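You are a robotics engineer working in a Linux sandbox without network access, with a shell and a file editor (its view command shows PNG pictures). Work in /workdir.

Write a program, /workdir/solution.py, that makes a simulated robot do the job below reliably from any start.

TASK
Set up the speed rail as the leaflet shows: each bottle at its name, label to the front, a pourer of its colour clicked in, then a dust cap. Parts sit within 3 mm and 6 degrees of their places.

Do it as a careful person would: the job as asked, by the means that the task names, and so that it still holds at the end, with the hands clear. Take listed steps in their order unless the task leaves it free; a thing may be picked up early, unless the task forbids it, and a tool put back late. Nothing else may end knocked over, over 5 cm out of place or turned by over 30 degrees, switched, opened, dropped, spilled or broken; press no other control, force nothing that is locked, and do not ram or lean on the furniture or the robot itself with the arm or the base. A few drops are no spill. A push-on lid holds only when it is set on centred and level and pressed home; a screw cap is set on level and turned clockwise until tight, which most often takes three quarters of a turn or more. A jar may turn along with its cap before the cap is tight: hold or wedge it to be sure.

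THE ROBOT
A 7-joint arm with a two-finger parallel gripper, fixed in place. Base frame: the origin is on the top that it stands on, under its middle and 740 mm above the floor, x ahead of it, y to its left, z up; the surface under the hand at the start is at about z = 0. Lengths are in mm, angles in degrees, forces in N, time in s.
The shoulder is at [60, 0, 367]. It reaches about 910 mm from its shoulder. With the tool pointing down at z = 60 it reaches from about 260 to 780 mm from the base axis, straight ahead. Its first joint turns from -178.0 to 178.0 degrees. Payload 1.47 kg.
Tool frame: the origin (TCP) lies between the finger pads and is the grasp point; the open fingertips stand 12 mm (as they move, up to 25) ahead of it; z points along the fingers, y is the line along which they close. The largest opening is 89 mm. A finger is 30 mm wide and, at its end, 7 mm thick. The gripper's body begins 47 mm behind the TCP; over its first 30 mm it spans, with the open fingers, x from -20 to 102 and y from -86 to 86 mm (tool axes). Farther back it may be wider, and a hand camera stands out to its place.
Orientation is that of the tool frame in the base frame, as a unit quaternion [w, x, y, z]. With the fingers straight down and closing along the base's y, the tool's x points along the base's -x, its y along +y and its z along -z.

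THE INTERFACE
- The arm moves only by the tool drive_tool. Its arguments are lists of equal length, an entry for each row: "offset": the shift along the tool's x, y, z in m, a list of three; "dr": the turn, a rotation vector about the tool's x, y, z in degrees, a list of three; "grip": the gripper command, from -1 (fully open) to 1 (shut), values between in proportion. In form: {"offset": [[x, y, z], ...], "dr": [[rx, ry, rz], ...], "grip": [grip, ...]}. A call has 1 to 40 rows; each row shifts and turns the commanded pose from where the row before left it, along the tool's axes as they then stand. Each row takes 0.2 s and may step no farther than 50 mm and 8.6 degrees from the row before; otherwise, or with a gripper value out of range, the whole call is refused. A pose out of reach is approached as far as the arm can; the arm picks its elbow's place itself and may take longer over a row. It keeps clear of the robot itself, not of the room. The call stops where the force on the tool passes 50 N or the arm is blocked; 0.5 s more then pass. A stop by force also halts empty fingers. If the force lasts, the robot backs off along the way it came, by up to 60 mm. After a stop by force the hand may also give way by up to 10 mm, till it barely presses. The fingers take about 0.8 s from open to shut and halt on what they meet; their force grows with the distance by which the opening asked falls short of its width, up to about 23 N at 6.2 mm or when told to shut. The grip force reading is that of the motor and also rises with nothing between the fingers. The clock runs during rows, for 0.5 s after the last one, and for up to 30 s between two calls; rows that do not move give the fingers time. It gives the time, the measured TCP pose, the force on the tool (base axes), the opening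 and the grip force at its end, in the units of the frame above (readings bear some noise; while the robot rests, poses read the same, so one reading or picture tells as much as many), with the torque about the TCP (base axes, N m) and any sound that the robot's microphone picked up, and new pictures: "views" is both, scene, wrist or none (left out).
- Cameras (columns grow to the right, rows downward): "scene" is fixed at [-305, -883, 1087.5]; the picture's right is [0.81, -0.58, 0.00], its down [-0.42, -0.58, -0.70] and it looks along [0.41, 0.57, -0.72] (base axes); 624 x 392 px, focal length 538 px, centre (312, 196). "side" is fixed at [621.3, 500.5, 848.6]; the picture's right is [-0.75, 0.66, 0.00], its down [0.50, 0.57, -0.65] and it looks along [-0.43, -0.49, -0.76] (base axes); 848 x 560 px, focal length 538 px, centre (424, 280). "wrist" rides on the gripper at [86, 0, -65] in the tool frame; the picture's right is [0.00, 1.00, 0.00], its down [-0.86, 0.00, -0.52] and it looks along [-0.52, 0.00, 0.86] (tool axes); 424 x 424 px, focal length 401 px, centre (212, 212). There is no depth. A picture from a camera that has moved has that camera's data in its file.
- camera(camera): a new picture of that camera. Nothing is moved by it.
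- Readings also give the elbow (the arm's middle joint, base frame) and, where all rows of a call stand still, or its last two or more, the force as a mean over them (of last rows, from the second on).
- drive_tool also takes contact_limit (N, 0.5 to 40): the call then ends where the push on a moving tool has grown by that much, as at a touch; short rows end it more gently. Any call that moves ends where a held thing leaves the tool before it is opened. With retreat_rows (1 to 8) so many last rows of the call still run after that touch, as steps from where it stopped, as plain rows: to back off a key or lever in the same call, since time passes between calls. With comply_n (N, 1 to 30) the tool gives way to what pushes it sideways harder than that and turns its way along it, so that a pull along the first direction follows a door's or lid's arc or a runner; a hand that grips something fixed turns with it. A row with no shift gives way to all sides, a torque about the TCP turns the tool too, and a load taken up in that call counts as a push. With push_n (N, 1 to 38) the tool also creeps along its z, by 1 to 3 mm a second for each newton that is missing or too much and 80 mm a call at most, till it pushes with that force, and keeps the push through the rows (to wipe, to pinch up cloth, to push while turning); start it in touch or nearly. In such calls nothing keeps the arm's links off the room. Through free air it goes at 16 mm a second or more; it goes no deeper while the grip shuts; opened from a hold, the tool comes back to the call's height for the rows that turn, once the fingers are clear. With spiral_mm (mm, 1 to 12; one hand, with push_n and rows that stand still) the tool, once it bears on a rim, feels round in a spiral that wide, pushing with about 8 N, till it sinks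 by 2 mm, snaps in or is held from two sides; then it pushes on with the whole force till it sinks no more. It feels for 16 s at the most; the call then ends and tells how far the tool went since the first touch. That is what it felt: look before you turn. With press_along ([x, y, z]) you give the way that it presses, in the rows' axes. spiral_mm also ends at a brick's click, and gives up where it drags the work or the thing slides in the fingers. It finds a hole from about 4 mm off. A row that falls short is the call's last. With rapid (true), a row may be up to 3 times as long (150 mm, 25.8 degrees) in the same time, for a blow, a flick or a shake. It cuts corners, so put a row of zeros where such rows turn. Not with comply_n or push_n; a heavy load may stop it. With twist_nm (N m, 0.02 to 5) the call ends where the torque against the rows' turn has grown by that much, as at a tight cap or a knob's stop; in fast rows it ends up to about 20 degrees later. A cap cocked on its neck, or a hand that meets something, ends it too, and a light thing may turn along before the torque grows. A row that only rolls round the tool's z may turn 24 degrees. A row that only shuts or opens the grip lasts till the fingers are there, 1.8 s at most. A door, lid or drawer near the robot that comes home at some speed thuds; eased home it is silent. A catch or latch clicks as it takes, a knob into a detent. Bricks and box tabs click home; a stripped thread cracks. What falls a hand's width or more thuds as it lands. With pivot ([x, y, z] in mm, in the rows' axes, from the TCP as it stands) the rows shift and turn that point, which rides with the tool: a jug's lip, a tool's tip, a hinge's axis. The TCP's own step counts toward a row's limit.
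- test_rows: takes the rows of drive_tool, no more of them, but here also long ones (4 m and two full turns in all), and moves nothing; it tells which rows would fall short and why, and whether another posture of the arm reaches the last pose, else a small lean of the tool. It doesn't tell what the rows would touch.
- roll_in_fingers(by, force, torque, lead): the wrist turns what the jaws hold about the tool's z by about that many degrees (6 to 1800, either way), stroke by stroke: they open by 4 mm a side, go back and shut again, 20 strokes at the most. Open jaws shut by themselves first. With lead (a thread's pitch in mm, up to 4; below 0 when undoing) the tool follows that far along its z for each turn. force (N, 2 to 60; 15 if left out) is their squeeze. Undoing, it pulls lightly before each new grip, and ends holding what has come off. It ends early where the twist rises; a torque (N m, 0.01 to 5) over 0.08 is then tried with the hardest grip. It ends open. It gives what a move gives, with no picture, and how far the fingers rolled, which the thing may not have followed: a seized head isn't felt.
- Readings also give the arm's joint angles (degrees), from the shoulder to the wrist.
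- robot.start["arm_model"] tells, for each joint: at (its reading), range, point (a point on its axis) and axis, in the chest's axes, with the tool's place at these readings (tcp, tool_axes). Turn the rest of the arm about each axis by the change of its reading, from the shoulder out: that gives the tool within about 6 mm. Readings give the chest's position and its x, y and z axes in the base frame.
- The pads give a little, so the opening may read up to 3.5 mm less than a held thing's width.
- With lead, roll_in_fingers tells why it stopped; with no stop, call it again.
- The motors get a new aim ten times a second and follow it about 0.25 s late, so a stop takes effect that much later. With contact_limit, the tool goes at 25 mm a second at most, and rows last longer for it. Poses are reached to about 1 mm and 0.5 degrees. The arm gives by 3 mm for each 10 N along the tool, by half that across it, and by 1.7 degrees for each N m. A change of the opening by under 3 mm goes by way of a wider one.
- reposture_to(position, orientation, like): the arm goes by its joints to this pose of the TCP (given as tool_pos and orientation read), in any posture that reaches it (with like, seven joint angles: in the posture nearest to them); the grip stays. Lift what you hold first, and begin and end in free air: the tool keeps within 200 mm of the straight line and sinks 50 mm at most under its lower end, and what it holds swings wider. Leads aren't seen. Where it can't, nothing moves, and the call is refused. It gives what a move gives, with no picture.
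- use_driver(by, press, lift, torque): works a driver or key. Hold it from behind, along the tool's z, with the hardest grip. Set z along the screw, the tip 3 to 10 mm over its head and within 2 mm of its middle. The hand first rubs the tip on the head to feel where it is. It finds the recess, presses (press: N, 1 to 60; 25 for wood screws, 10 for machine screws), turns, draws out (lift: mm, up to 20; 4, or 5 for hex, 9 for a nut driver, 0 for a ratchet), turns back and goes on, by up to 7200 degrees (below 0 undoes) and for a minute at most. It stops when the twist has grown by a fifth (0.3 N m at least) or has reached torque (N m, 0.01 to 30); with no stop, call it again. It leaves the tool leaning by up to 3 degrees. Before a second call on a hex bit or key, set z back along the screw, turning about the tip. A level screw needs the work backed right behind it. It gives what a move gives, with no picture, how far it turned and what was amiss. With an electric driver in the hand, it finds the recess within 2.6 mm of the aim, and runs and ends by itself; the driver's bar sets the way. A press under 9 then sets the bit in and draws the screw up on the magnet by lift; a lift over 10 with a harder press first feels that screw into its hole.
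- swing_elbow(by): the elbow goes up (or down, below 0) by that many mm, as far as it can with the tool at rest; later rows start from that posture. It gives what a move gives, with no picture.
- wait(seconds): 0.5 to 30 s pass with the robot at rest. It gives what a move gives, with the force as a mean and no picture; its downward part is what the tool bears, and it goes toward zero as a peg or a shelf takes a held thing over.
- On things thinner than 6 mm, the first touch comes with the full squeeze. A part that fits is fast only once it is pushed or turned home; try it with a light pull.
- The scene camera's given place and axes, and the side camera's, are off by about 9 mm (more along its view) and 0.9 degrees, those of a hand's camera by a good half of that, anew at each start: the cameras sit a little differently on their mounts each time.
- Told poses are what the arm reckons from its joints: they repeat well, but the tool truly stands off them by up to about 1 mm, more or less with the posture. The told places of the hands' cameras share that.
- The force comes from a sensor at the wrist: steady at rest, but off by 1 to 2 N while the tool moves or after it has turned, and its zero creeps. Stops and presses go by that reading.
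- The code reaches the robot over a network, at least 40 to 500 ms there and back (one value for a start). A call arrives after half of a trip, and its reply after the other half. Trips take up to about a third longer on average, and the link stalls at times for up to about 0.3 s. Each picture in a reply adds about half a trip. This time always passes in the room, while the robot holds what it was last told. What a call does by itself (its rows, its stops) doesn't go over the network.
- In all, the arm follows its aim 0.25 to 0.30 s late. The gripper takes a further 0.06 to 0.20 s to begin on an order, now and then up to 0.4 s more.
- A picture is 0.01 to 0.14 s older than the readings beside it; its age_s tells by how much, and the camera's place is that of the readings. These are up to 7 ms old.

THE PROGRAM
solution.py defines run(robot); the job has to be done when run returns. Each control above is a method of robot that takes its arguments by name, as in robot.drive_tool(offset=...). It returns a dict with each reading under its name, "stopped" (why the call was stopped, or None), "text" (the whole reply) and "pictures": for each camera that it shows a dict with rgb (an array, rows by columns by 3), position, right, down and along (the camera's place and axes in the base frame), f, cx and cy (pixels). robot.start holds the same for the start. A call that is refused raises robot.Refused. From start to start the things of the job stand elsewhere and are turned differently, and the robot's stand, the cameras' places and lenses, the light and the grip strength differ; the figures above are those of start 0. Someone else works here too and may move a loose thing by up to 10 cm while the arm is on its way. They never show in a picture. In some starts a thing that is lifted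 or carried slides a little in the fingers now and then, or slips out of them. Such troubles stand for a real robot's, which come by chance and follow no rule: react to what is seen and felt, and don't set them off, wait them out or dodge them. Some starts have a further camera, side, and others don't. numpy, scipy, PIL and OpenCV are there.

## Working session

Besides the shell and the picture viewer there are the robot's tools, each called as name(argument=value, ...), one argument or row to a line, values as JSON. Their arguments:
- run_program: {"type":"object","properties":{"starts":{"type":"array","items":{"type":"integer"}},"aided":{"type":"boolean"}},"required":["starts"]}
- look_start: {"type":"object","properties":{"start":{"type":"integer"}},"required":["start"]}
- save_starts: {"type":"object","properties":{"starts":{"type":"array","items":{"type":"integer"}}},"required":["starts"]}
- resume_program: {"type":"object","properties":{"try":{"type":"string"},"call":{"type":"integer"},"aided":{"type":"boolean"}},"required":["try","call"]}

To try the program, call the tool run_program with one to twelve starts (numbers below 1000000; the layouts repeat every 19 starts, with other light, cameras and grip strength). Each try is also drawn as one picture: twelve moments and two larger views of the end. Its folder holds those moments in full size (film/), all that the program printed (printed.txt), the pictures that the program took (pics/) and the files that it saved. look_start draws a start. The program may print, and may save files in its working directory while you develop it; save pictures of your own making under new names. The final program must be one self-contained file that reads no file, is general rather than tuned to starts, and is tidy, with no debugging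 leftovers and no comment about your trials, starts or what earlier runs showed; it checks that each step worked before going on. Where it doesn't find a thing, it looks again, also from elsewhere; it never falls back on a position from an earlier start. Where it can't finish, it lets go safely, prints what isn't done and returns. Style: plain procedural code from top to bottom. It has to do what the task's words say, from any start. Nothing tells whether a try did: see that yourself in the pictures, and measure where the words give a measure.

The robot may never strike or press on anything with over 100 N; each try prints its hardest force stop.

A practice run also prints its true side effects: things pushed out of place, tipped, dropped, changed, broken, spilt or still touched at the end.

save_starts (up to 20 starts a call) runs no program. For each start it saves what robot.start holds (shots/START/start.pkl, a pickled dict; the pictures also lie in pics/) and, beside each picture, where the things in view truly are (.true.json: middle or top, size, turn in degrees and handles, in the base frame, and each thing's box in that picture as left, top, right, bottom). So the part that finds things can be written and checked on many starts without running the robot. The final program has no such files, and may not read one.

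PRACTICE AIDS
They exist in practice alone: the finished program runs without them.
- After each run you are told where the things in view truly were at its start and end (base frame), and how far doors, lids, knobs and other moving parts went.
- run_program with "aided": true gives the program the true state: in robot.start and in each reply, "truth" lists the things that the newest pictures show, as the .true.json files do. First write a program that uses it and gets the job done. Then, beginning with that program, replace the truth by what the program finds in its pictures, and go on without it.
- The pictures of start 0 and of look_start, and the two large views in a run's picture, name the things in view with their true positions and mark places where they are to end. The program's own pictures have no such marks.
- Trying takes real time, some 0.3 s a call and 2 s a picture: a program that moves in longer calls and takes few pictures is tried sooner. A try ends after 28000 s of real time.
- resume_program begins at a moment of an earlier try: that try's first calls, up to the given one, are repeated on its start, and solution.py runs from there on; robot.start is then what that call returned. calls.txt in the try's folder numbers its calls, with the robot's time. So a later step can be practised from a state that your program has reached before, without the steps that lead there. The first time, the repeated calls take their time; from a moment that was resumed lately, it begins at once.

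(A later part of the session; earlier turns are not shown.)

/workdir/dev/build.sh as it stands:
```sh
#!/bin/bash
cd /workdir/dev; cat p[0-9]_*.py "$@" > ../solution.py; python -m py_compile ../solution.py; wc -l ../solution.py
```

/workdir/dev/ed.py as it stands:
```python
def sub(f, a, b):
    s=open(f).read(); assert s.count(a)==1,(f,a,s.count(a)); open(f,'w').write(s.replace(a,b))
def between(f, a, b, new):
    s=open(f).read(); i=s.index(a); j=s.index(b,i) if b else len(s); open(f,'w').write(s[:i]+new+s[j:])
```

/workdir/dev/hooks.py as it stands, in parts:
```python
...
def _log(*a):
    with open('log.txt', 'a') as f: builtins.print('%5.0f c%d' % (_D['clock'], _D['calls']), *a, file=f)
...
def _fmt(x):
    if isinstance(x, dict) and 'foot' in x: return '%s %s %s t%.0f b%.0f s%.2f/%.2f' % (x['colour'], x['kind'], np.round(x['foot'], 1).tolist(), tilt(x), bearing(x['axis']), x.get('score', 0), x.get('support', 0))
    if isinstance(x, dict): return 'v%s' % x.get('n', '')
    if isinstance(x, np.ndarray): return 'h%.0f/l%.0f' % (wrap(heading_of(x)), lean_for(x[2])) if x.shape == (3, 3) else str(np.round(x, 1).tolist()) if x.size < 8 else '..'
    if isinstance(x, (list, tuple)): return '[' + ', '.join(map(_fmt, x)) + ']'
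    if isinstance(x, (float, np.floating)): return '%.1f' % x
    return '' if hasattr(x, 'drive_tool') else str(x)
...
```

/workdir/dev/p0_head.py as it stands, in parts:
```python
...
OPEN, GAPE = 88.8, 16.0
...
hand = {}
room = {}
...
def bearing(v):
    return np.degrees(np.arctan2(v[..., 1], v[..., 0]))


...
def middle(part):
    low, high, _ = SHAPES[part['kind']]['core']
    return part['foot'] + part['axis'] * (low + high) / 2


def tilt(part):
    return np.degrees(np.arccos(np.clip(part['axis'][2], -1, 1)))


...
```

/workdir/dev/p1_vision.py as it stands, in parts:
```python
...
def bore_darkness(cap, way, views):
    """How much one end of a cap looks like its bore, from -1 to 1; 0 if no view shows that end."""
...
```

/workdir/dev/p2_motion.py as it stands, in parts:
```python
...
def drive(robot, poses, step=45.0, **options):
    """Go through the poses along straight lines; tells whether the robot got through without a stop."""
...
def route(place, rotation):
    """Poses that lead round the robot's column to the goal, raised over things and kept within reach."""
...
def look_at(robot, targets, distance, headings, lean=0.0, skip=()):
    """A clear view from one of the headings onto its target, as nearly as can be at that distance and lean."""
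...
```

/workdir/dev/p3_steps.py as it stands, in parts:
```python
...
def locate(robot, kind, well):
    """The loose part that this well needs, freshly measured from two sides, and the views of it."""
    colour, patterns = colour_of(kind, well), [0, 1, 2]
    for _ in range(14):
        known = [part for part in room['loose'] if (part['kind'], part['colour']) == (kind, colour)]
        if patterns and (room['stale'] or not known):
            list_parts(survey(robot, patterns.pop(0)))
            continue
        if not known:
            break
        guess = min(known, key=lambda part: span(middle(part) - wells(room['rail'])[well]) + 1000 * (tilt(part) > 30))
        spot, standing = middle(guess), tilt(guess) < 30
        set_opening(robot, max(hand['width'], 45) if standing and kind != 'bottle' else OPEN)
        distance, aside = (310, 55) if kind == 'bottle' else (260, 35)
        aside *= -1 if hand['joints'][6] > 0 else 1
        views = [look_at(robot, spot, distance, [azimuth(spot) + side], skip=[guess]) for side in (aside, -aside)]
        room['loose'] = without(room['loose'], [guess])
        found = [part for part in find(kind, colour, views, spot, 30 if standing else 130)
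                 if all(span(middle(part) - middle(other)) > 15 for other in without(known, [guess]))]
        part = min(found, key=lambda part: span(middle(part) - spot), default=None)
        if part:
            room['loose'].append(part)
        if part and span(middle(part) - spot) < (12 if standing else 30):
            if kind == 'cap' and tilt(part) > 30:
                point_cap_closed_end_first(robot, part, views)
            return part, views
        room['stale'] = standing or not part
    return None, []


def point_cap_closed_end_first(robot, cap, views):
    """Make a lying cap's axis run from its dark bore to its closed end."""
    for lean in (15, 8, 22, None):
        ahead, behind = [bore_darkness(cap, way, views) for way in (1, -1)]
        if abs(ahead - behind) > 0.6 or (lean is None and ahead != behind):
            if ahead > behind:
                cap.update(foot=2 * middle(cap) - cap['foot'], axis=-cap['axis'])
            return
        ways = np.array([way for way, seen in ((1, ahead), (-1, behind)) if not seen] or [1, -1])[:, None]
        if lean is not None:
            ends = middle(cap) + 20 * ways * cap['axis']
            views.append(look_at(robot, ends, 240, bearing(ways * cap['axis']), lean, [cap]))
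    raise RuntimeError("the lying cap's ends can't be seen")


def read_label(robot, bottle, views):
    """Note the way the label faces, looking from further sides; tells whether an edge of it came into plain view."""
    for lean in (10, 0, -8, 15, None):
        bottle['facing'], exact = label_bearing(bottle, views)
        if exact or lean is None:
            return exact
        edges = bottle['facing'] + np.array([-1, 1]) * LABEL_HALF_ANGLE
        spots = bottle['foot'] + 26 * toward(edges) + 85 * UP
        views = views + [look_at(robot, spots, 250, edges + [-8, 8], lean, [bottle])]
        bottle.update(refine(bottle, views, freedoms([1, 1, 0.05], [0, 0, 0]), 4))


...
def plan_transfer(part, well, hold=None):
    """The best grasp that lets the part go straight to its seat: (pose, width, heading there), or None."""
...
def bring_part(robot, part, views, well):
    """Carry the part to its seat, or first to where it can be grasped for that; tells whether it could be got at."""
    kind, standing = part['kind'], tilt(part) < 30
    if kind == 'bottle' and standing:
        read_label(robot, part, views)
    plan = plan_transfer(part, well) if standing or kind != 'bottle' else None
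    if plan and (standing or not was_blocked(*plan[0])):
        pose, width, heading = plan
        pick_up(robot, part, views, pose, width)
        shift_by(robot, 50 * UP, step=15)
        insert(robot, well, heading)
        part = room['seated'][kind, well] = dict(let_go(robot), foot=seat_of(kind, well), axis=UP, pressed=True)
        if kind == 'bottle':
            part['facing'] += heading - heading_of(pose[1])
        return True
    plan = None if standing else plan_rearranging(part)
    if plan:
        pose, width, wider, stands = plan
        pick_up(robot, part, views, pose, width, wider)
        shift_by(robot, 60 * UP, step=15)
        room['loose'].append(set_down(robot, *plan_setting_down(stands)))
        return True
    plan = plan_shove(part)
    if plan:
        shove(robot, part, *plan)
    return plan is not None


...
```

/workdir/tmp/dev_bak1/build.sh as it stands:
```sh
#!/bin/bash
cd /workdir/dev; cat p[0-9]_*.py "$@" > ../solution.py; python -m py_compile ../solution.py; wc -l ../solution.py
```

resume_program(
  try="017_start45",
  call=707,
  aided=true,
)

```text
start 45: the program ran to its end; ended at 1358 s after 83 calls; force stops 0; side effects: none; picture: runs/019_start45/film.png
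truly, at the start (base frame, mm): speed rail middle [275.0, 0.0, 21.0], turned -86.0 degrees; cola syrup bottle middle [377.0, 186.0, 78.0], turned -87.0 degrees; dust cap middle [249.0, -428.0, 33.0], turned -102.0 degrees; orange syrup bottle middle [127.0, -187.0, 78.0], turned -85.0 degrees; dust cap middle [178.0, 358.0, 33.0], turned 101.0 degrees; berry syrup bottle middle [290.0, 282.0, 78.0], turned -70.0 degrees; dust cap middle [239.0, 366.0, 33.0], turned -92.0 degrees; lime syrup bottle middle [154.0, -278.0, 78.0], turned -48.0 degrees; dust cap middle [307.0, -441.0, 33.0], turned -102.0 degrees; tonic syrup bottle middle [447.0, -264.0, 78.0], turned -91.0 degrees; dust cap middle [366.0, -454.0, 33.0], turned -102.0 degrees; lemon syrup bottle middle [103.0, 258.0, 78.0], turned -146.0 degrees; dust cap middle [299.0, 364.0, 33.0], turned -92.0 degrees; brown pourer middle [260.0, -376.0, 37.0], turned 168.0 degrees; orange pourer middle [300.0, 417.0, 37.0], turned 178.0 degrees; red pourer middle [180.0, 420.0, 37.0], turned 178.0 degrees
truly, at the end (base frame, mm): speed rail middle [275.0, 0.0, 21.0], turned -86.0 degrees; cola syrup bottle middle [261.0, 179.0, 84.0], turned -87.0 degrees; dust cap middle [249.0, -428.0, 33.0], turned -102.0 degrees; orange syrup bottle middle [268.0, 108.0, 84.0], turned -84.0 degrees; dust cap middle [177.0, 356.0, 33.0], turned 101.0 degrees; berry syrup bottle middle [272.0, 36.0, 84.0], turned -88.0 degrees; dust cap middle [238.0, 363.0, 33.0], turned -91.0 degrees; lime syrup bottle middle [146.0, -28.0, 24.0], turned 22.0 degrees; dust cap middle [307.0, -441.0, 33.0], turned -102.0 degrees; tonic syrup bottle middle [283.0, -108.0, 84.0], turned -85.0 degrees; dust cap middle [366.0, -454.0, 33.0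], turned -102.0 degrees; lemon syrup bottle middle [447.0, 385.0, 24.0], turned 178.0 degrees; dust cap middle [249.0, 387.0, 21.0], turned -77.0 degrees; brown pourer middle [261.0, 179.0, 176.0], turned -116.0 degrees; orange pourer middle [298.0, 467.0, 12.0], turned -169.0 degrees; red pourer middle [272.0, 36.0, 175.0], turned 140.0 degrees
lemon pourer: the hand can't get at it
pourer 5 False
```

resume_program(
  try="017_start19",
  call=899,
  aided=true,
)

```text
start 19: the program ran to its end; ended at 1704 s after 115 calls; force stops 0; side effects: none; picture: runs/020_start19/film.png
truly, at the start (base frame, mm): speed rail middle [253.0, -99.0, 21.0], turned -88.0 degrees; cola syrup bottle middle [287.0, 180.0, 78.0], turned -76.0 degrees; dust cap middle [246.0, -575.0, 33.0], turned 161.0 degrees; orange syrup bottle middle [69.0, -249.0, 78.0], turned -124.0 degrees; dust cap middle [279.0, 296.0, 33.0], turned -170.0 degrees; berry syrup bottle middle [422.0, 179.0, 78.0], turned -112.0 degrees; dust cap middle [325.0, 289.0, 33.0], turned -79.0 degrees; lime syrup bottle middle [288.0, -379.0, 78.0], turned -60.0 degrees; dust cap middle [291.0, -550.0, 33.0], turned -82.0 degrees; tonic syrup bottle middle [385.0, -367.0, 78.0], turned -89.0 degrees; dust cap middle [350.0, -542.0, 33.0], turned -82.0 degrees; lemon syrup bottle middle [120.0, 336.0, 24.0], turned 175.0 degrees; dust cap middle [384.0, 300.0, 33.0], turned -79.0 degrees; brown pourer middle [224.0, -505.0, 37.0], turned -172.0 degrees; orange pourer middle [374.0, 352.0, 37.0], turned -169.0 degrees; red pourer middle [256.0, 329.0, 37.0], turned -169.0 degrees
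truly, at the end (base frame, mm): speed rail middle [253.0, -99.0, 21.0], turned -88.0 degrees; cola syrup bottle middle [248.0, 82.0, 84.0], turned -89.0 degrees; dust cap middle [292.0, -440.0, 9.0], turned 157.0 degrees; orange syrup bottle middle [248.0, 9.0, 84.0], turned -88.0 degrees; dust cap middle [258.0, -208.0, 195.0], turned 85.0 degrees; berry syrup bottle middle [253.0, -63.0, 84.0], turned -90.0 degrees; dust cap middle [249.0, 9.0, 195.0], turned -125.0 degrees; lime syrup bottle middle [255.0, -136.0, 84.0], turned -88.0 degrees; dust cap middle [247.0, 81.0, 195.0], turned 36.0 degrees; tonic syrup bottle middle [258.0, -207.0, 84.0], turned -88.0 degrees; dust cap middle [260.0, -280.0, 195.0], turned -59.0 degrees; lemon syrup bottle middle [260.0, -280.0, 84.0], turned -88.0 degrees; dust cap middle [253.0, -64.0, 195.0], turned -118.0 degrees; brown pourer middle [248.0, 82.0, 175.0], turned -74.0 degrees; orange pourer middle [248.0, 9.0, 175.0], turned 121.0 degrees; red pourer middle [253.0, -63.0, 175.0], turned 73.0 degrees
cap 4 True
cap 5 True
```

resume_program(
  try="017_start41",
  call=937,
  aided=true,
)

```text
start 41: the program ran to its end; ended at 1762 s after 266 calls; force stops 0; side effects: none; picture: runs/021_start41/film.png
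truly, at the start (base frame, mm): speed rail middle [252.0, 103.0, 21.0], turned -102.0 degrees; cola syrup bottle middle [287.0, 380.0, 78.0], turned -76.0 degrees; dust cap middle [227.0, -326.0, 33.0], turned 66.0 degrees; orange syrup bottle middle [172.0, -177.0, 78.0], turned -101.0 degrees; dust cap middle [237.0, 519.0, 33.0], turned -109.0 degrees; berry syrup bottle middle [386.0, 354.0, 78.0], turned -92.0 degrees; dust cap middle [294.0, 500.0, 33.0], turned -109.0 degrees; lime syrup bottle middle [267.0, -182.0, 78.0], turned -61.0 degrees; dust cap middle [266.0, -346.0, 33.0], turned -116.0 degrees; tonic syrup bottle middle [352.0, -173.0, 78.0], turned -115.0 degrees; dust cap middle [303.0, -379.0, 33.0], turned -153.0 degrees; lemon syrup bottle middle [88.0, 393.0, 78.0], turned -117.0 degrees; dust cap middle [350.0, 480.0, 33.0], turned -109.0 degrees; brown pourer middle [235.0, -273.0, 37.0], turned 154.0 degrees; orange pourer middle [368.0, 530.0, 37.0], turned 161.0 degrees; red pourer middle [255.0, 570.0, 37.0], turned 161.0 degrees
truly, at the end (base frame, mm): speed rail middle [252.0, 103.0, 21.0], turned -102.0 degrees; cola syrup bottle middle [290.0, 280.0, 84.0], turned -104.0 degrees; dust cap middle [274.0, -10.0, 53.0], turned 109.0 degrees; orange syrup bottle middle [305.0, -24.0, 24.0], turned -21.0 degrees; dust cap middle [283.0, 192.0, 46.0], turned 179.0 degrees; berry syrup bottle middle [257.0, 138.0, 84.0], turned -103.0 degrees; dust cap middle [183.0, 184.0, 9.0], turned -80.0 degrees; lime syrup bottle middle [243.0, 68.0, 84.0], turned -104.0 degrees; dust cap middle [228.0, -3.0, 195.0], turned -69.0 degrees; tonic syrup bottle middle [229.0, -4.0, 84.0], turned -103.0 degrees; dust cap middle [214.0, -74.0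, 195.0], turned -110.0 degrees; lemon syrup bottle middle [213.0, -74.0, 84.0], turned -109.0 degrees; dust cap middle [244.0, 68.0, 195.0], turned 178.0 degrees; brown pourer middle [416.0, 2.0, 14.0], turned 162.0 degrees; orange pourer middle [273.0, 227.0, 37.0], turned 46.0 degrees; red pourer middle [257.0, 138.0, 175.0], turned 76.0 degrees
cola cap: the lying cap's ends can't be seen
cola cap: the lying cap's ends can't be seen
cola cap: the lying cap's ends can't be seen
cola cap: the lying cap's ends can't be seen
cola cap: the lying cap's ends can't be seen
cola cap: the lying cap's ends can't be seen
cola cap: the lying cap's ends can't be seen
cola cap: the lying cap's ends can't be seen
cola cap: the lying cap's ends can't be seen
cola cap: the lying cap's ends can't be seen
cola cap: the lying cap's ends can't be seen
cola cap: the lying cap's ends can't be seen
cola cap: the lying cap's ends can't be seen
cola cap: the lying cap's ends can't be seen
cap 0 False
```

```bash
cd /workdir; grep -v "parts\|CROSS" runs/019_start45/log.txt | cut -c1-170; cd dev; python - <<'E'
from ed import *
f='p3_steps.py'
sub(f,'''            if kind == 'cap' and tilt(part) > 30:
                point_cap_closed_end_first(robot, part, views)
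''','')
between(f,'def point_cap_closed_end_first','def read_label','''def point_closed_end_first(robot, cap, views):
    """Make a lying cap's axis run from its dark bore to its closed end; tells whether its ends could be told apart."""
    for lean in (15, 8, 22, None):
        ahead, behind = [bore_darkness(cap, way, views) for way in (1, -1)]
        if abs(ahead - behind) > 0.6 or lean is None:
            break
        ways = np.array([way for way, seen in ((1, ahead), (-1, behind)) if not seen] or [1, -1])[:, None]
        ends = middle(cap) + 20 * ways * cap['axis']
        views.append(look_at(robot, ends, 240, bearing(ways * cap['axis']), lean, [cap]))
    if ahead > behind:
        cap.update(foot=2 * middle(cap) - cap['foot'], axis=-cap['axis'])
    return abs(ahead - behind) > 0.3


''')
sub(f,'''    plan = plan_transfer(part, well) if standing or kind != 'bottle' else None
''','''    ready = standing or kind == 'pourer' or (kind == 'cap' and point_closed_end_first(robot, part, views))
    plan = plan_transfer(part, well) if ready else None
''')
E
cat > drop2.py <<'E'


# ==== dev only: let every part go once, at a random point of its carry, to practise the recovery
_follow, _fit, _R = follow_route, fit_part, dict(done=set())
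def fit_part(robot, kind, well):
    if (kind, well) in _R['done'] and (kind, well) in room['seated']: return True
    _R['job'] = kind, well
    return _fit(robot, kind, well)
_square = square_label
def square_label(robot, well): return ('pourer', well) in room['seated'] or _square(robot, well)
def follow_route(robot, place, rotation):
    rng = _R.setdefault('rng', np.random.default_rng(int(robot.start['pictures']['wrist']['rgb'].sum())))
    if hand['load'] and _R['job'] not in _R['done']:
        _R['done'].add(_R['job'])
        if rng.random() < dict(bottle=0.5, pourer=0.8, cap=0.8)[hand['load']['kind']]:
            poses = route(place, rotation); k = int(rng.integers(len(poses) // 5, len(poses) - 1))
            _follow(robot, *poses[k])
            class Proxy:
                def drive_tool(self, offset, dr, grip, **o):
                    return robot.drive_tool(offset=offset, dr=dr, grip=[float(1 - 2 * (hand['width'] + 9) / OPEN)] * len(grip), **o)
            kind, hand['load'] = hand['load']['kind'], None
            drive(Proxy(), poses[k + 1:k + 4])
            hand['grip'] = 0.123; room['stale'] = True
            _log('INJECT', kind, _fmt(hand['pose'][0]))
            raise RuntimeError('drop')
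    return _follow(robot, place, rotation)
_print = print
def print(*a): (_log if str(a[0]).endswith('drop') else _print)(*a)
E
./build.sh hooks.py drop2.py
```

```text
 1229 c1 > fit_part [, pourer, 5]
 1229 c1 > survey [, 0]
 1268 c24 locate [, pourer, 5] -> [yellow pourer [351.1, 300.7, 13.7] t89 b139 s0.88/0.83, [v9, v10]]
 1268 c24 plan_transfer [yellow pourer [351.1, 300.7, 13.7] t89 b139 s0.88/0.83, 5] -> [[[332.7, 316.6, 33.3], h-41/l-27], 27.5, 10.1]
 1280 c31   refine pick_up [v11] yellow pourer [351.8, 301.0, 13.7] t89 b139 s0.85/0.83 moved [0.7, 0.3, 0.0]
 1301 c43   refine hover [v12] yellow pourer [289.2, -178.2, 172.0] t0 b162 s0.00/0.85 moved [1.1, 0.6, -1.2]
 1301 c43   refine hover [v12] yellow bottle [284.1, -178.9, 6.0] t0 b0 s0.00/0.37 moved [-3.9, 0.5, 0.0]
 1305 c46 lower_to [, 7, 4] -> True
 1309 c49 press_home [] -> True
 1310 c50   ! [305.7, -176.6, 160.5] off 0.5 [-9, 30, -8, 117, -20, 89, -16] [-0.2, -0.3, -0.2] w 43.6  thud 
 1312 c51 let_go [] -> yellow pourer [287.3, -178.7, 134.5] t0 b-174 s0.00/0.85
 1312 c52   refine is_seen [v13] yellow pourer [288.1, -180.0, 142.4] t0 b0 s0.00/0.47 moved [0.0, -0.6, 0.4]
 1315 c55   refine is_seen [v14] yellow pourer [288.1, -179.4, 141.6] t0 b0 s0.00/0.01 moved [0.0, -0.0, -0.4]
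 1319 c58   refine is_seen [v15] yellow pourer [288.2, -179.1, 144.0] t0 b0 s0.00/0.17 moved [0.2, 0.3, 2.0]
 1319 c58 is_seen [, yellow pourer [288.1, -179.4, 142.0] t0 b0 s0.00/0.85, 5] -> False
 1319 c58 > survey [, 0]
 1358 c82 locate [, pourer, 5] -> [yellow pourer [288.3, -186.1, 6.1] t0 b0 s0.74/0.96, [v24, v25]]
 1358 c82 plan_transfer [yellow pourer [288.3, -186.1, 6.1] t0 b0 s0.74/0.96, 5] -> None
 1358 c82 plan_shove [yellow pourer [288.3, -186.1, 6.1] t0 b0 s0.74/0.96] -> None
 1358 c82 PRINT lemon pourer: the hand can't get at it
 1358 c82 PRINT pourer 5 False
1475 ../solution.py
```

run_program(
  starts=[50,51,52,53],
  aided=true,
)

```text
start 50: the program ran to its end; ended at 2962 s after 1753 calls; force stops 0; side effects: none; picture: runs/022_start50/film.png
truly, at the start (base frame, mm): speed rail middle [252.0, -101.0, 21.0], turned -91.0 degrees; cola syrup bottle middle [299.0, 188.0, 78.0], turned -77.0 degrees; dust cap middle [146.0, -515.0, 33.0], turned -115.0 degrees; orange syrup bottle middle [130.0, -284.0, 78.0], turned -145.0 degrees; dust cap middle [260.0, 259.0, 33.0], turned -85.0 degrees; berry syrup bottle middle [401.0, 169.0, 78.0], turned -131.0 degrees; dust cap middle [320.0, 265.0, 33.0], turned -85.0 degrees; lime syrup bottle middle [287.0, -380.0, 78.0], turned -63.0 degrees; dust cap middle [201.0, -541.0, 33.0], turned -115.0 degrees; tonic syrup bottle middle [364.0, -264.0, 78.0], turned 141.0 degrees; dust cap middle [265.0, -575.0, 33.0], turned 130.0 degrees; lemon syrup bottle middle [180.0, 180.0, 78.0], turned -124.0 degrees; dust cap middle [380.0, 270.0, 33.0], turned -85.0 degrees; brown pourer middle [168.0, -467.0, 37.0], turned 155.0 degrees; orange pourer middle [375.0, 323.0,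 37.0], turned -175.0 degrees; red pourer middle [255.0, 312.0, 37.0], turned -175.0 degrees
truly, at the end (base frame, mm): speed rail middle [249.0, -101.0, 21.0], turned -92.0 degrees; cola syrup bottle middle [253.0, 80.0, 84.0], turned -91.0 degrees; dust cap middle [252.0, 81.0, 195.0], turned -148.0 degrees; orange syrup bottle middle [253.0, 8.0, 84.0], turned -91.0 degrees; dust cap middle [253.0, 8.0, 195.0], turned -140.0 degrees; berry syrup bottle middle [251.0, -64.0, 84.0], turned -90.0 degrees; dust cap middle [323.0, -193.0, 9.0], turned -8.0 degrees; lime syrup bottle middle [249.0, -137.0, 84.0], turned -92.0 degrees; dust cap middle [246.0, -281.0, 195.0], turned 51.0 degrees; tonic syrup bottle middle [71.0, -324.0, 78.0], turned 134.0 degrees; dust cap middle [305.0, -443.0, 9.0], turned 125.0 degrees; lemon syrup bottle middle [246.0, -281.0, 84.0], turned -94.0 degrees; dust cap middle [251.0, -64.0, 195.0], turned -128.0 degrees; brown pourer middle [253.0, 80.0, 175.0], turned -103.0 degrees; orange pourer middle [253.0, 8.0, 175.0], turned 121.0 degrees; red pourer middle [251.0, -64.0, 175.0], turned -162.0 degrees
tonic bottle: the arm did not get to its goal
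tonic bottle: the hand can't find it
tonic bottle: the hand can't find it
lime pourer: the pourer is no longer where it was
lime pourer: the pourer is no longer where it was
lime pourer: the pourer is no longer where it was
lime pourer: the pourer is no longer where it was
lime pourer: the pourer is no longer where it was
lime pourer: the pourer is no longer where it was
lime pourer: the pourer is no longer where it was
lime pourer: the pourer is no longer where it was
lime pourer: the pourer is no longer where it was
lime pourer: the pourer is no longer where it was
lime pourer: the pourer is no longer where it was
lime pourer: the pourer is no longer where it was
lime pourer: the pourer is no longer where it was
lime pourer: the pourer is no longer where it was
lime pourer: the pourer is no longer where it was
lime pourer: the pourer is no longer where it was
lime pourer: the pourer is no longer where it was
lime pourer: the pourer is no longer where it was
lime pourer: the pourer is no longer where it was
lime pourer: the pourer is no longer where it was
lime pourer: the pourer is no longer where it was
lime pourer: the pourer is no longer where it was
lime pourer: the pourer is no longer where it was
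lime pourer: the pourer is no longer where it was
lime pourer: the pourer is no longer where it was
lime pourer: the pourer is no longer where it was
lime pourer: the pourer is no longer where it was
lime pourer: the pourer is no longer where it was
Not done: tonic bottle, lime pourer, tonic pourer, lime cap, tonic cap

start 51: the program ran to its end; ended at 3427 s after 1916 calls; force stops 0; side effects: sr tonic was dropped, not set down; sr orange was dropped, not set down; sr lime was dropped, not set down; sr cola was dropped, not set down; picture: runs/022_start51/film.png
truly, at the start (base frame, mm): speed rail middle [258.0, -5.0, 21.0], turned -86.0 degrees; cola syrup bottle middle [287.0, 280.0, 78.0], turned -76.0 degrees; dust cap middle [183.0, -426.0, 33.0], turned -117.0 degrees; orange syrup bottle middle [132.0, -238.0, 78.0], turned -117.0 degrees; dust cap middle [234.0, 402.0, 33.0], turned -106.0 degrees; berry syrup bottle middle [396.0, 266.0, 78.0], turned -105.0 degrees; dust cap middle [271.0, 385.0, 33.0], turned -167.0 degrees; lime syrup bottle middle [287.0, -280.0, 78.0], turned -59.0 degrees; dust cap middle [232.0, -465.0, 33.0], turned -74.0 degrees; tonic syrup bottle middle [387.0, -254.0, 78.0], turned -95.0 degrees; dust cap middle [290.0, -480.0, 33.0], turned -117.0 degrees; lemon syrup bottle middle [118.0, 282.0, 78.0], turned -120.0 degrees; dust cap middle [349.0, 368.0, 33.0], turned -106.0 degrees; brown pourer middle [207.0, -379.0, 37.0], turned 153.0 degrees; orange pourer middle [364.0, 419.0, 37.0], turned 164.0 degrees; red pourer middle [249.0, 453.0, 37.0], turned 164.0 degrees
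truly, at the end (base frame, mm): speed rail middle [258.0, -5.0, 21.0], turned -86.0 degrees; cola syrup bottle middle [247.0, 174.0, 84.0], turned -84.0 degrees; dust cap middle [261.0, -41.0, 195.0], turned 30.0 degrees; orange syrup bottle middle [251.0, 104.0, 84.0], turned -87.0 degrees; dust cap middle [248.0, 174.0, 195.0], turned 94.0 degrees; berry syrup bottle middle [257.0, 32.0, 84.0], turned -87.0 degrees; dust cap middle [258.0, 400.0, 21.0], turned -154.0 degrees; lime syrup bottle middle [261.0, -41.0, 84.0], turned -86.0 degrees; dust cap middle [269.0, -185.0, 195.0], turned 174.0 degrees; tonic syrup bottle middle [265.0, -112.0, 84.0], turned -87.0 degrees; dust cap middle [265.0, -112.0, 195.0], turned -47.0 degrees; lemon syrup bottle middle [269.0, -186.0, 84.0], turned -86.0 degrees; dust cap middle [258.0, 32.0, 195.0], turned -158.0 degrees; brown pourer middle [247.0, 174.0, 175.0], turned 15.0 degrees; orange pourer middle [3.0, 77.0, 14.0], turned 40.0 degrees; red pourer middle [257.0, 32.0, 175.0], turned 106.0 degrees
orange pourer: the hand can't find it
tonic pourer: the pourer is no longer where it was
orange pourer: the hand can't find it
cola cap: the cap does not go in
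cola cap: the cap does not go in
cola cap: the cap does not go in
cola cap: the cap does not go in
cola cap: the cap does not go in
cola cap: the cap does not go in
Not done: orange pourer, orange cap

start 52: the program ran to its end; ended at 2468 s after 1328 calls; force stops 0; side effects: sr lime is still touched; sr berry was dropped, not set down; sr tonic was dropped, not set down; sr lemon was dropped, not set down; sr orange was dropped, not set down; sr lime was dropped, not set down; picture: runs/022_start52/film.png
truly, at the start (base frame, mm): speed rail middle [228.0, 2.0, 21.0], turned -88.0 degrees; cola syrup bottle middle [347.0, 185.0, 78.0], turned -79.0 degrees; dust cap middle [189.0, -423.0, 33.0], turned -91.0 degrees; orange syrup bottle middle [117.0, -275.0, 78.0], turned -110.0 degrees; dust cap middle [286.0, 422.0, 33.0], turned -82.0 degrees; berry syrup bottle middle [428.0, 272.0, 78.0], turned 100.0 degrees; dust cap middle [353.0, 393.0, 33.0], turned -123.0 degrees; lime syrup bottle middle [224.0, -273.0, 78.0], turned -62.0 degrees; dust cap middle [249.0, -424.0, 33.0], turned -91.0 degrees; tonic syrup bottle middle [424.0, -286.0, 78.0], turned -88.0 degrees; dust cap middle [309.0, -425.0, 33.0], turned -91.0 degrees; lemon syrup bottle middle [108.0, 266.0, 78.0], turned -95.0 degrees; dust cap middle [403.0, 360.0, 33.0], turned -123.0 degrees; brown pourer middle [190.0, -370.0, 37.0], turned 179.0 degrees; orange pourer middle [432.0, 405.0, 37.0], turned 147.0 degrees; red pourer middle [331.0, 470.0, 37.0], turned 147.0 degrees
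truly, at the end (base frame, mm): speed rail middle [228.0, 2.0, 21.0], turned -88.0 degrees; cola syrup bottle middle [221.0, 182.0, 84.0], turned -89.0 degrees; dust cap middle [234.0, -106.0, 195.0], turned -16.0 degrees; orange syrup bottle middle [223.0, 110.0, 84.0], turned -89.0 degrees; dust cap middle [223.0, 110.0, 195.0], turned -139.0 degrees; berry syrup bottle middle [228.0, 40.0, 84.0], turned -89.0 degrees; dust cap middle [229.0, 40.0, 195.0], turned -174.0 degrees; lime syrup bottle middle [195.0, 3.0, 79.0], turned -124.0 degrees; dust cap middle [272.0, -204.0, 63.0], turned 46.0 degrees; tonic syrup bottle middle [233.0, -106.0, 84.0], turned -87.0 degrees; dust cap middle [222.0, 182.0, 195.0], turned 93.0 degrees; lemon syrup bottle middle [237.0, -177.0, 84.0], turned -88.0 degrees; dust cap middle [237.0, -176.0, 195.0], turned 92.0 degrees; brown pourer middle [221.0, 182.0, 175.0], turned -40.0 degrees; orange pourer middle [223.0, 110.0, 175.0], turned 11.0 degrees; red pourer middle [228.0, 40.0, 175.0], turned 149.0 degrees
lime bottle: the hand can't find it
orange bottle: the hand can't find it
lime bottle: the hand can't find it
Not done: lime bottle, lime pourer, lime cap

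start 53: the program ran to its end; ended at 1552 s after 858 calls; force stops 0; side effects: none; picture: runs/022_start53/film.png
truly, at the start (base frame, mm): speed rail middle [229.0, 102.0, 21.0], turned -104.0 degrees; cola syrup bottle middle [287.0, 380.0, 78.0], turned -76.0 degrees; dust cap middle [245.0, -385.0, 33.0], turned -61.0 degrees; orange syrup bottle middle [118.0, -176.0, 78.0], turned -130.0 degrees; dust cap middle [170.0, 473.0, 33.0], turned -84.0 degrees; berry syrup bottle middle [418.0, 367.0, 78.0], turned -75.0 degrees; dust cap middle [238.0, 495.0, 33.0], turned 86.0 degrees; lime syrup bottle middle [279.0, -179.0, 78.0], turned -62.0 degrees; dust cap middle [297.0, -356.0, 33.0], turned -61.0 degrees; tonic syrup bottle middle [396.0, -171.0, 78.0], turned -114.0 degrees; dust cap middle [350.0, -327.0, 33.0], turned -61.0 degrees; lemon syrup bottle middle [97.0, 394.0, 78.0], turned -77.0 degrees; dust cap middle [290.0, 485.0, 33.0], turned -84.0 degrees; brown pourer middle [219.0, -339.0, 37.0], turned -151.0 degrees; orange pourer middle [285.0, 538.0, 37.0], turned -174.0 degrees; red pourer middle [165.0, 526.0, 37.0], turned -174.0 degrees
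truly, at the end (base frame, mm): speed rail middle [229.0, 102.0, 21.0], turned -104.0 degrees; cola syrup bottle middle [272.0, 277.0, 84.0], turned -104.0 degrees; dust cap middle [245.0, -385.0, 33.0], turned -61.0 degrees; orange syrup bottle middle [256.0, 208.0, 84.0], turned -103.0 degrees; dust cap middle [239.0, 137.0, 195.0], turned -176.0 degrees; berry syrup bottle middle [239.0, 137.0, 84.0], turned -104.0 degrees; dust cap middle [256.0, 208.0, 195.0], turned 0.0 degrees; lime syrup bottle middle [220.0, 67.0, 84.0], turned -103.0 degrees; dust cap middle [202.0, -2.0, 195.0], turned -21.0 degrees; tonic syrup bottle middle [203.0, -3.0, 84.0], turned -105.0 degrees; dust cap middle [357.0, 134.0, 9.0], turned 148.0 degrees; lemon syrup bottle middle [185.0, -72.0, 84.0], turned -103.0 degrees; dust cap middle [359.0, 184.0, 9.0], turned 88.0 degrees; brown pourer middle [388.0, 40.0, 17.0], turned -108.0 degrees; orange pourer middle [256.0, 208.0, 175.0], turned 106.0 degrees; red pourer middle [239.0, 137.0, 175.0], turned -117.0 degrees
lemon pourer: the hand can't get at it
lime pourer: the hand can't get at it
cola pourer: the hand can't get at it
cola pourer: the hand can't get at it
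lime pourer: the hand can't get at it
lemon pourer: the hand can't get at it
Not done: cola pourer, lime pourer, lemon pourer, cola cap, lime cap, lemon cap
```

```bash
cd /workdir && ls && cat dev/build.sh && wc -l dev/p*.py && ls -d */ && ls runs 2>/dev/null | tail -20
```

```text
__pycache__
dev
pics
runs
shots
solution.py
start0
tmp
#!/bin/bash
cd /workdir/dev; cat p[0-9]_*.py "$@" > ../solution.py; python -m py_compile ../solution.py; wc -l ../solution.py
  183 dev/p0_head.py
  440 dev/p1_vision.py
  251 dev/p2_motion.py
  519 dev/p3_steps.py
 1393 total
__pycache__/
dev/
pics/
runs/
shots/
start0/
tmp/
014_start42
014_start44
014_start45
014_start47
015_start44
016_start44
017_start19
017_start41
017_start42
017_start44
017_start45
017_start48
018_start42
019_start45
020_start19
021_start41
022_start50
022_start51
022_start52
022_start53
```

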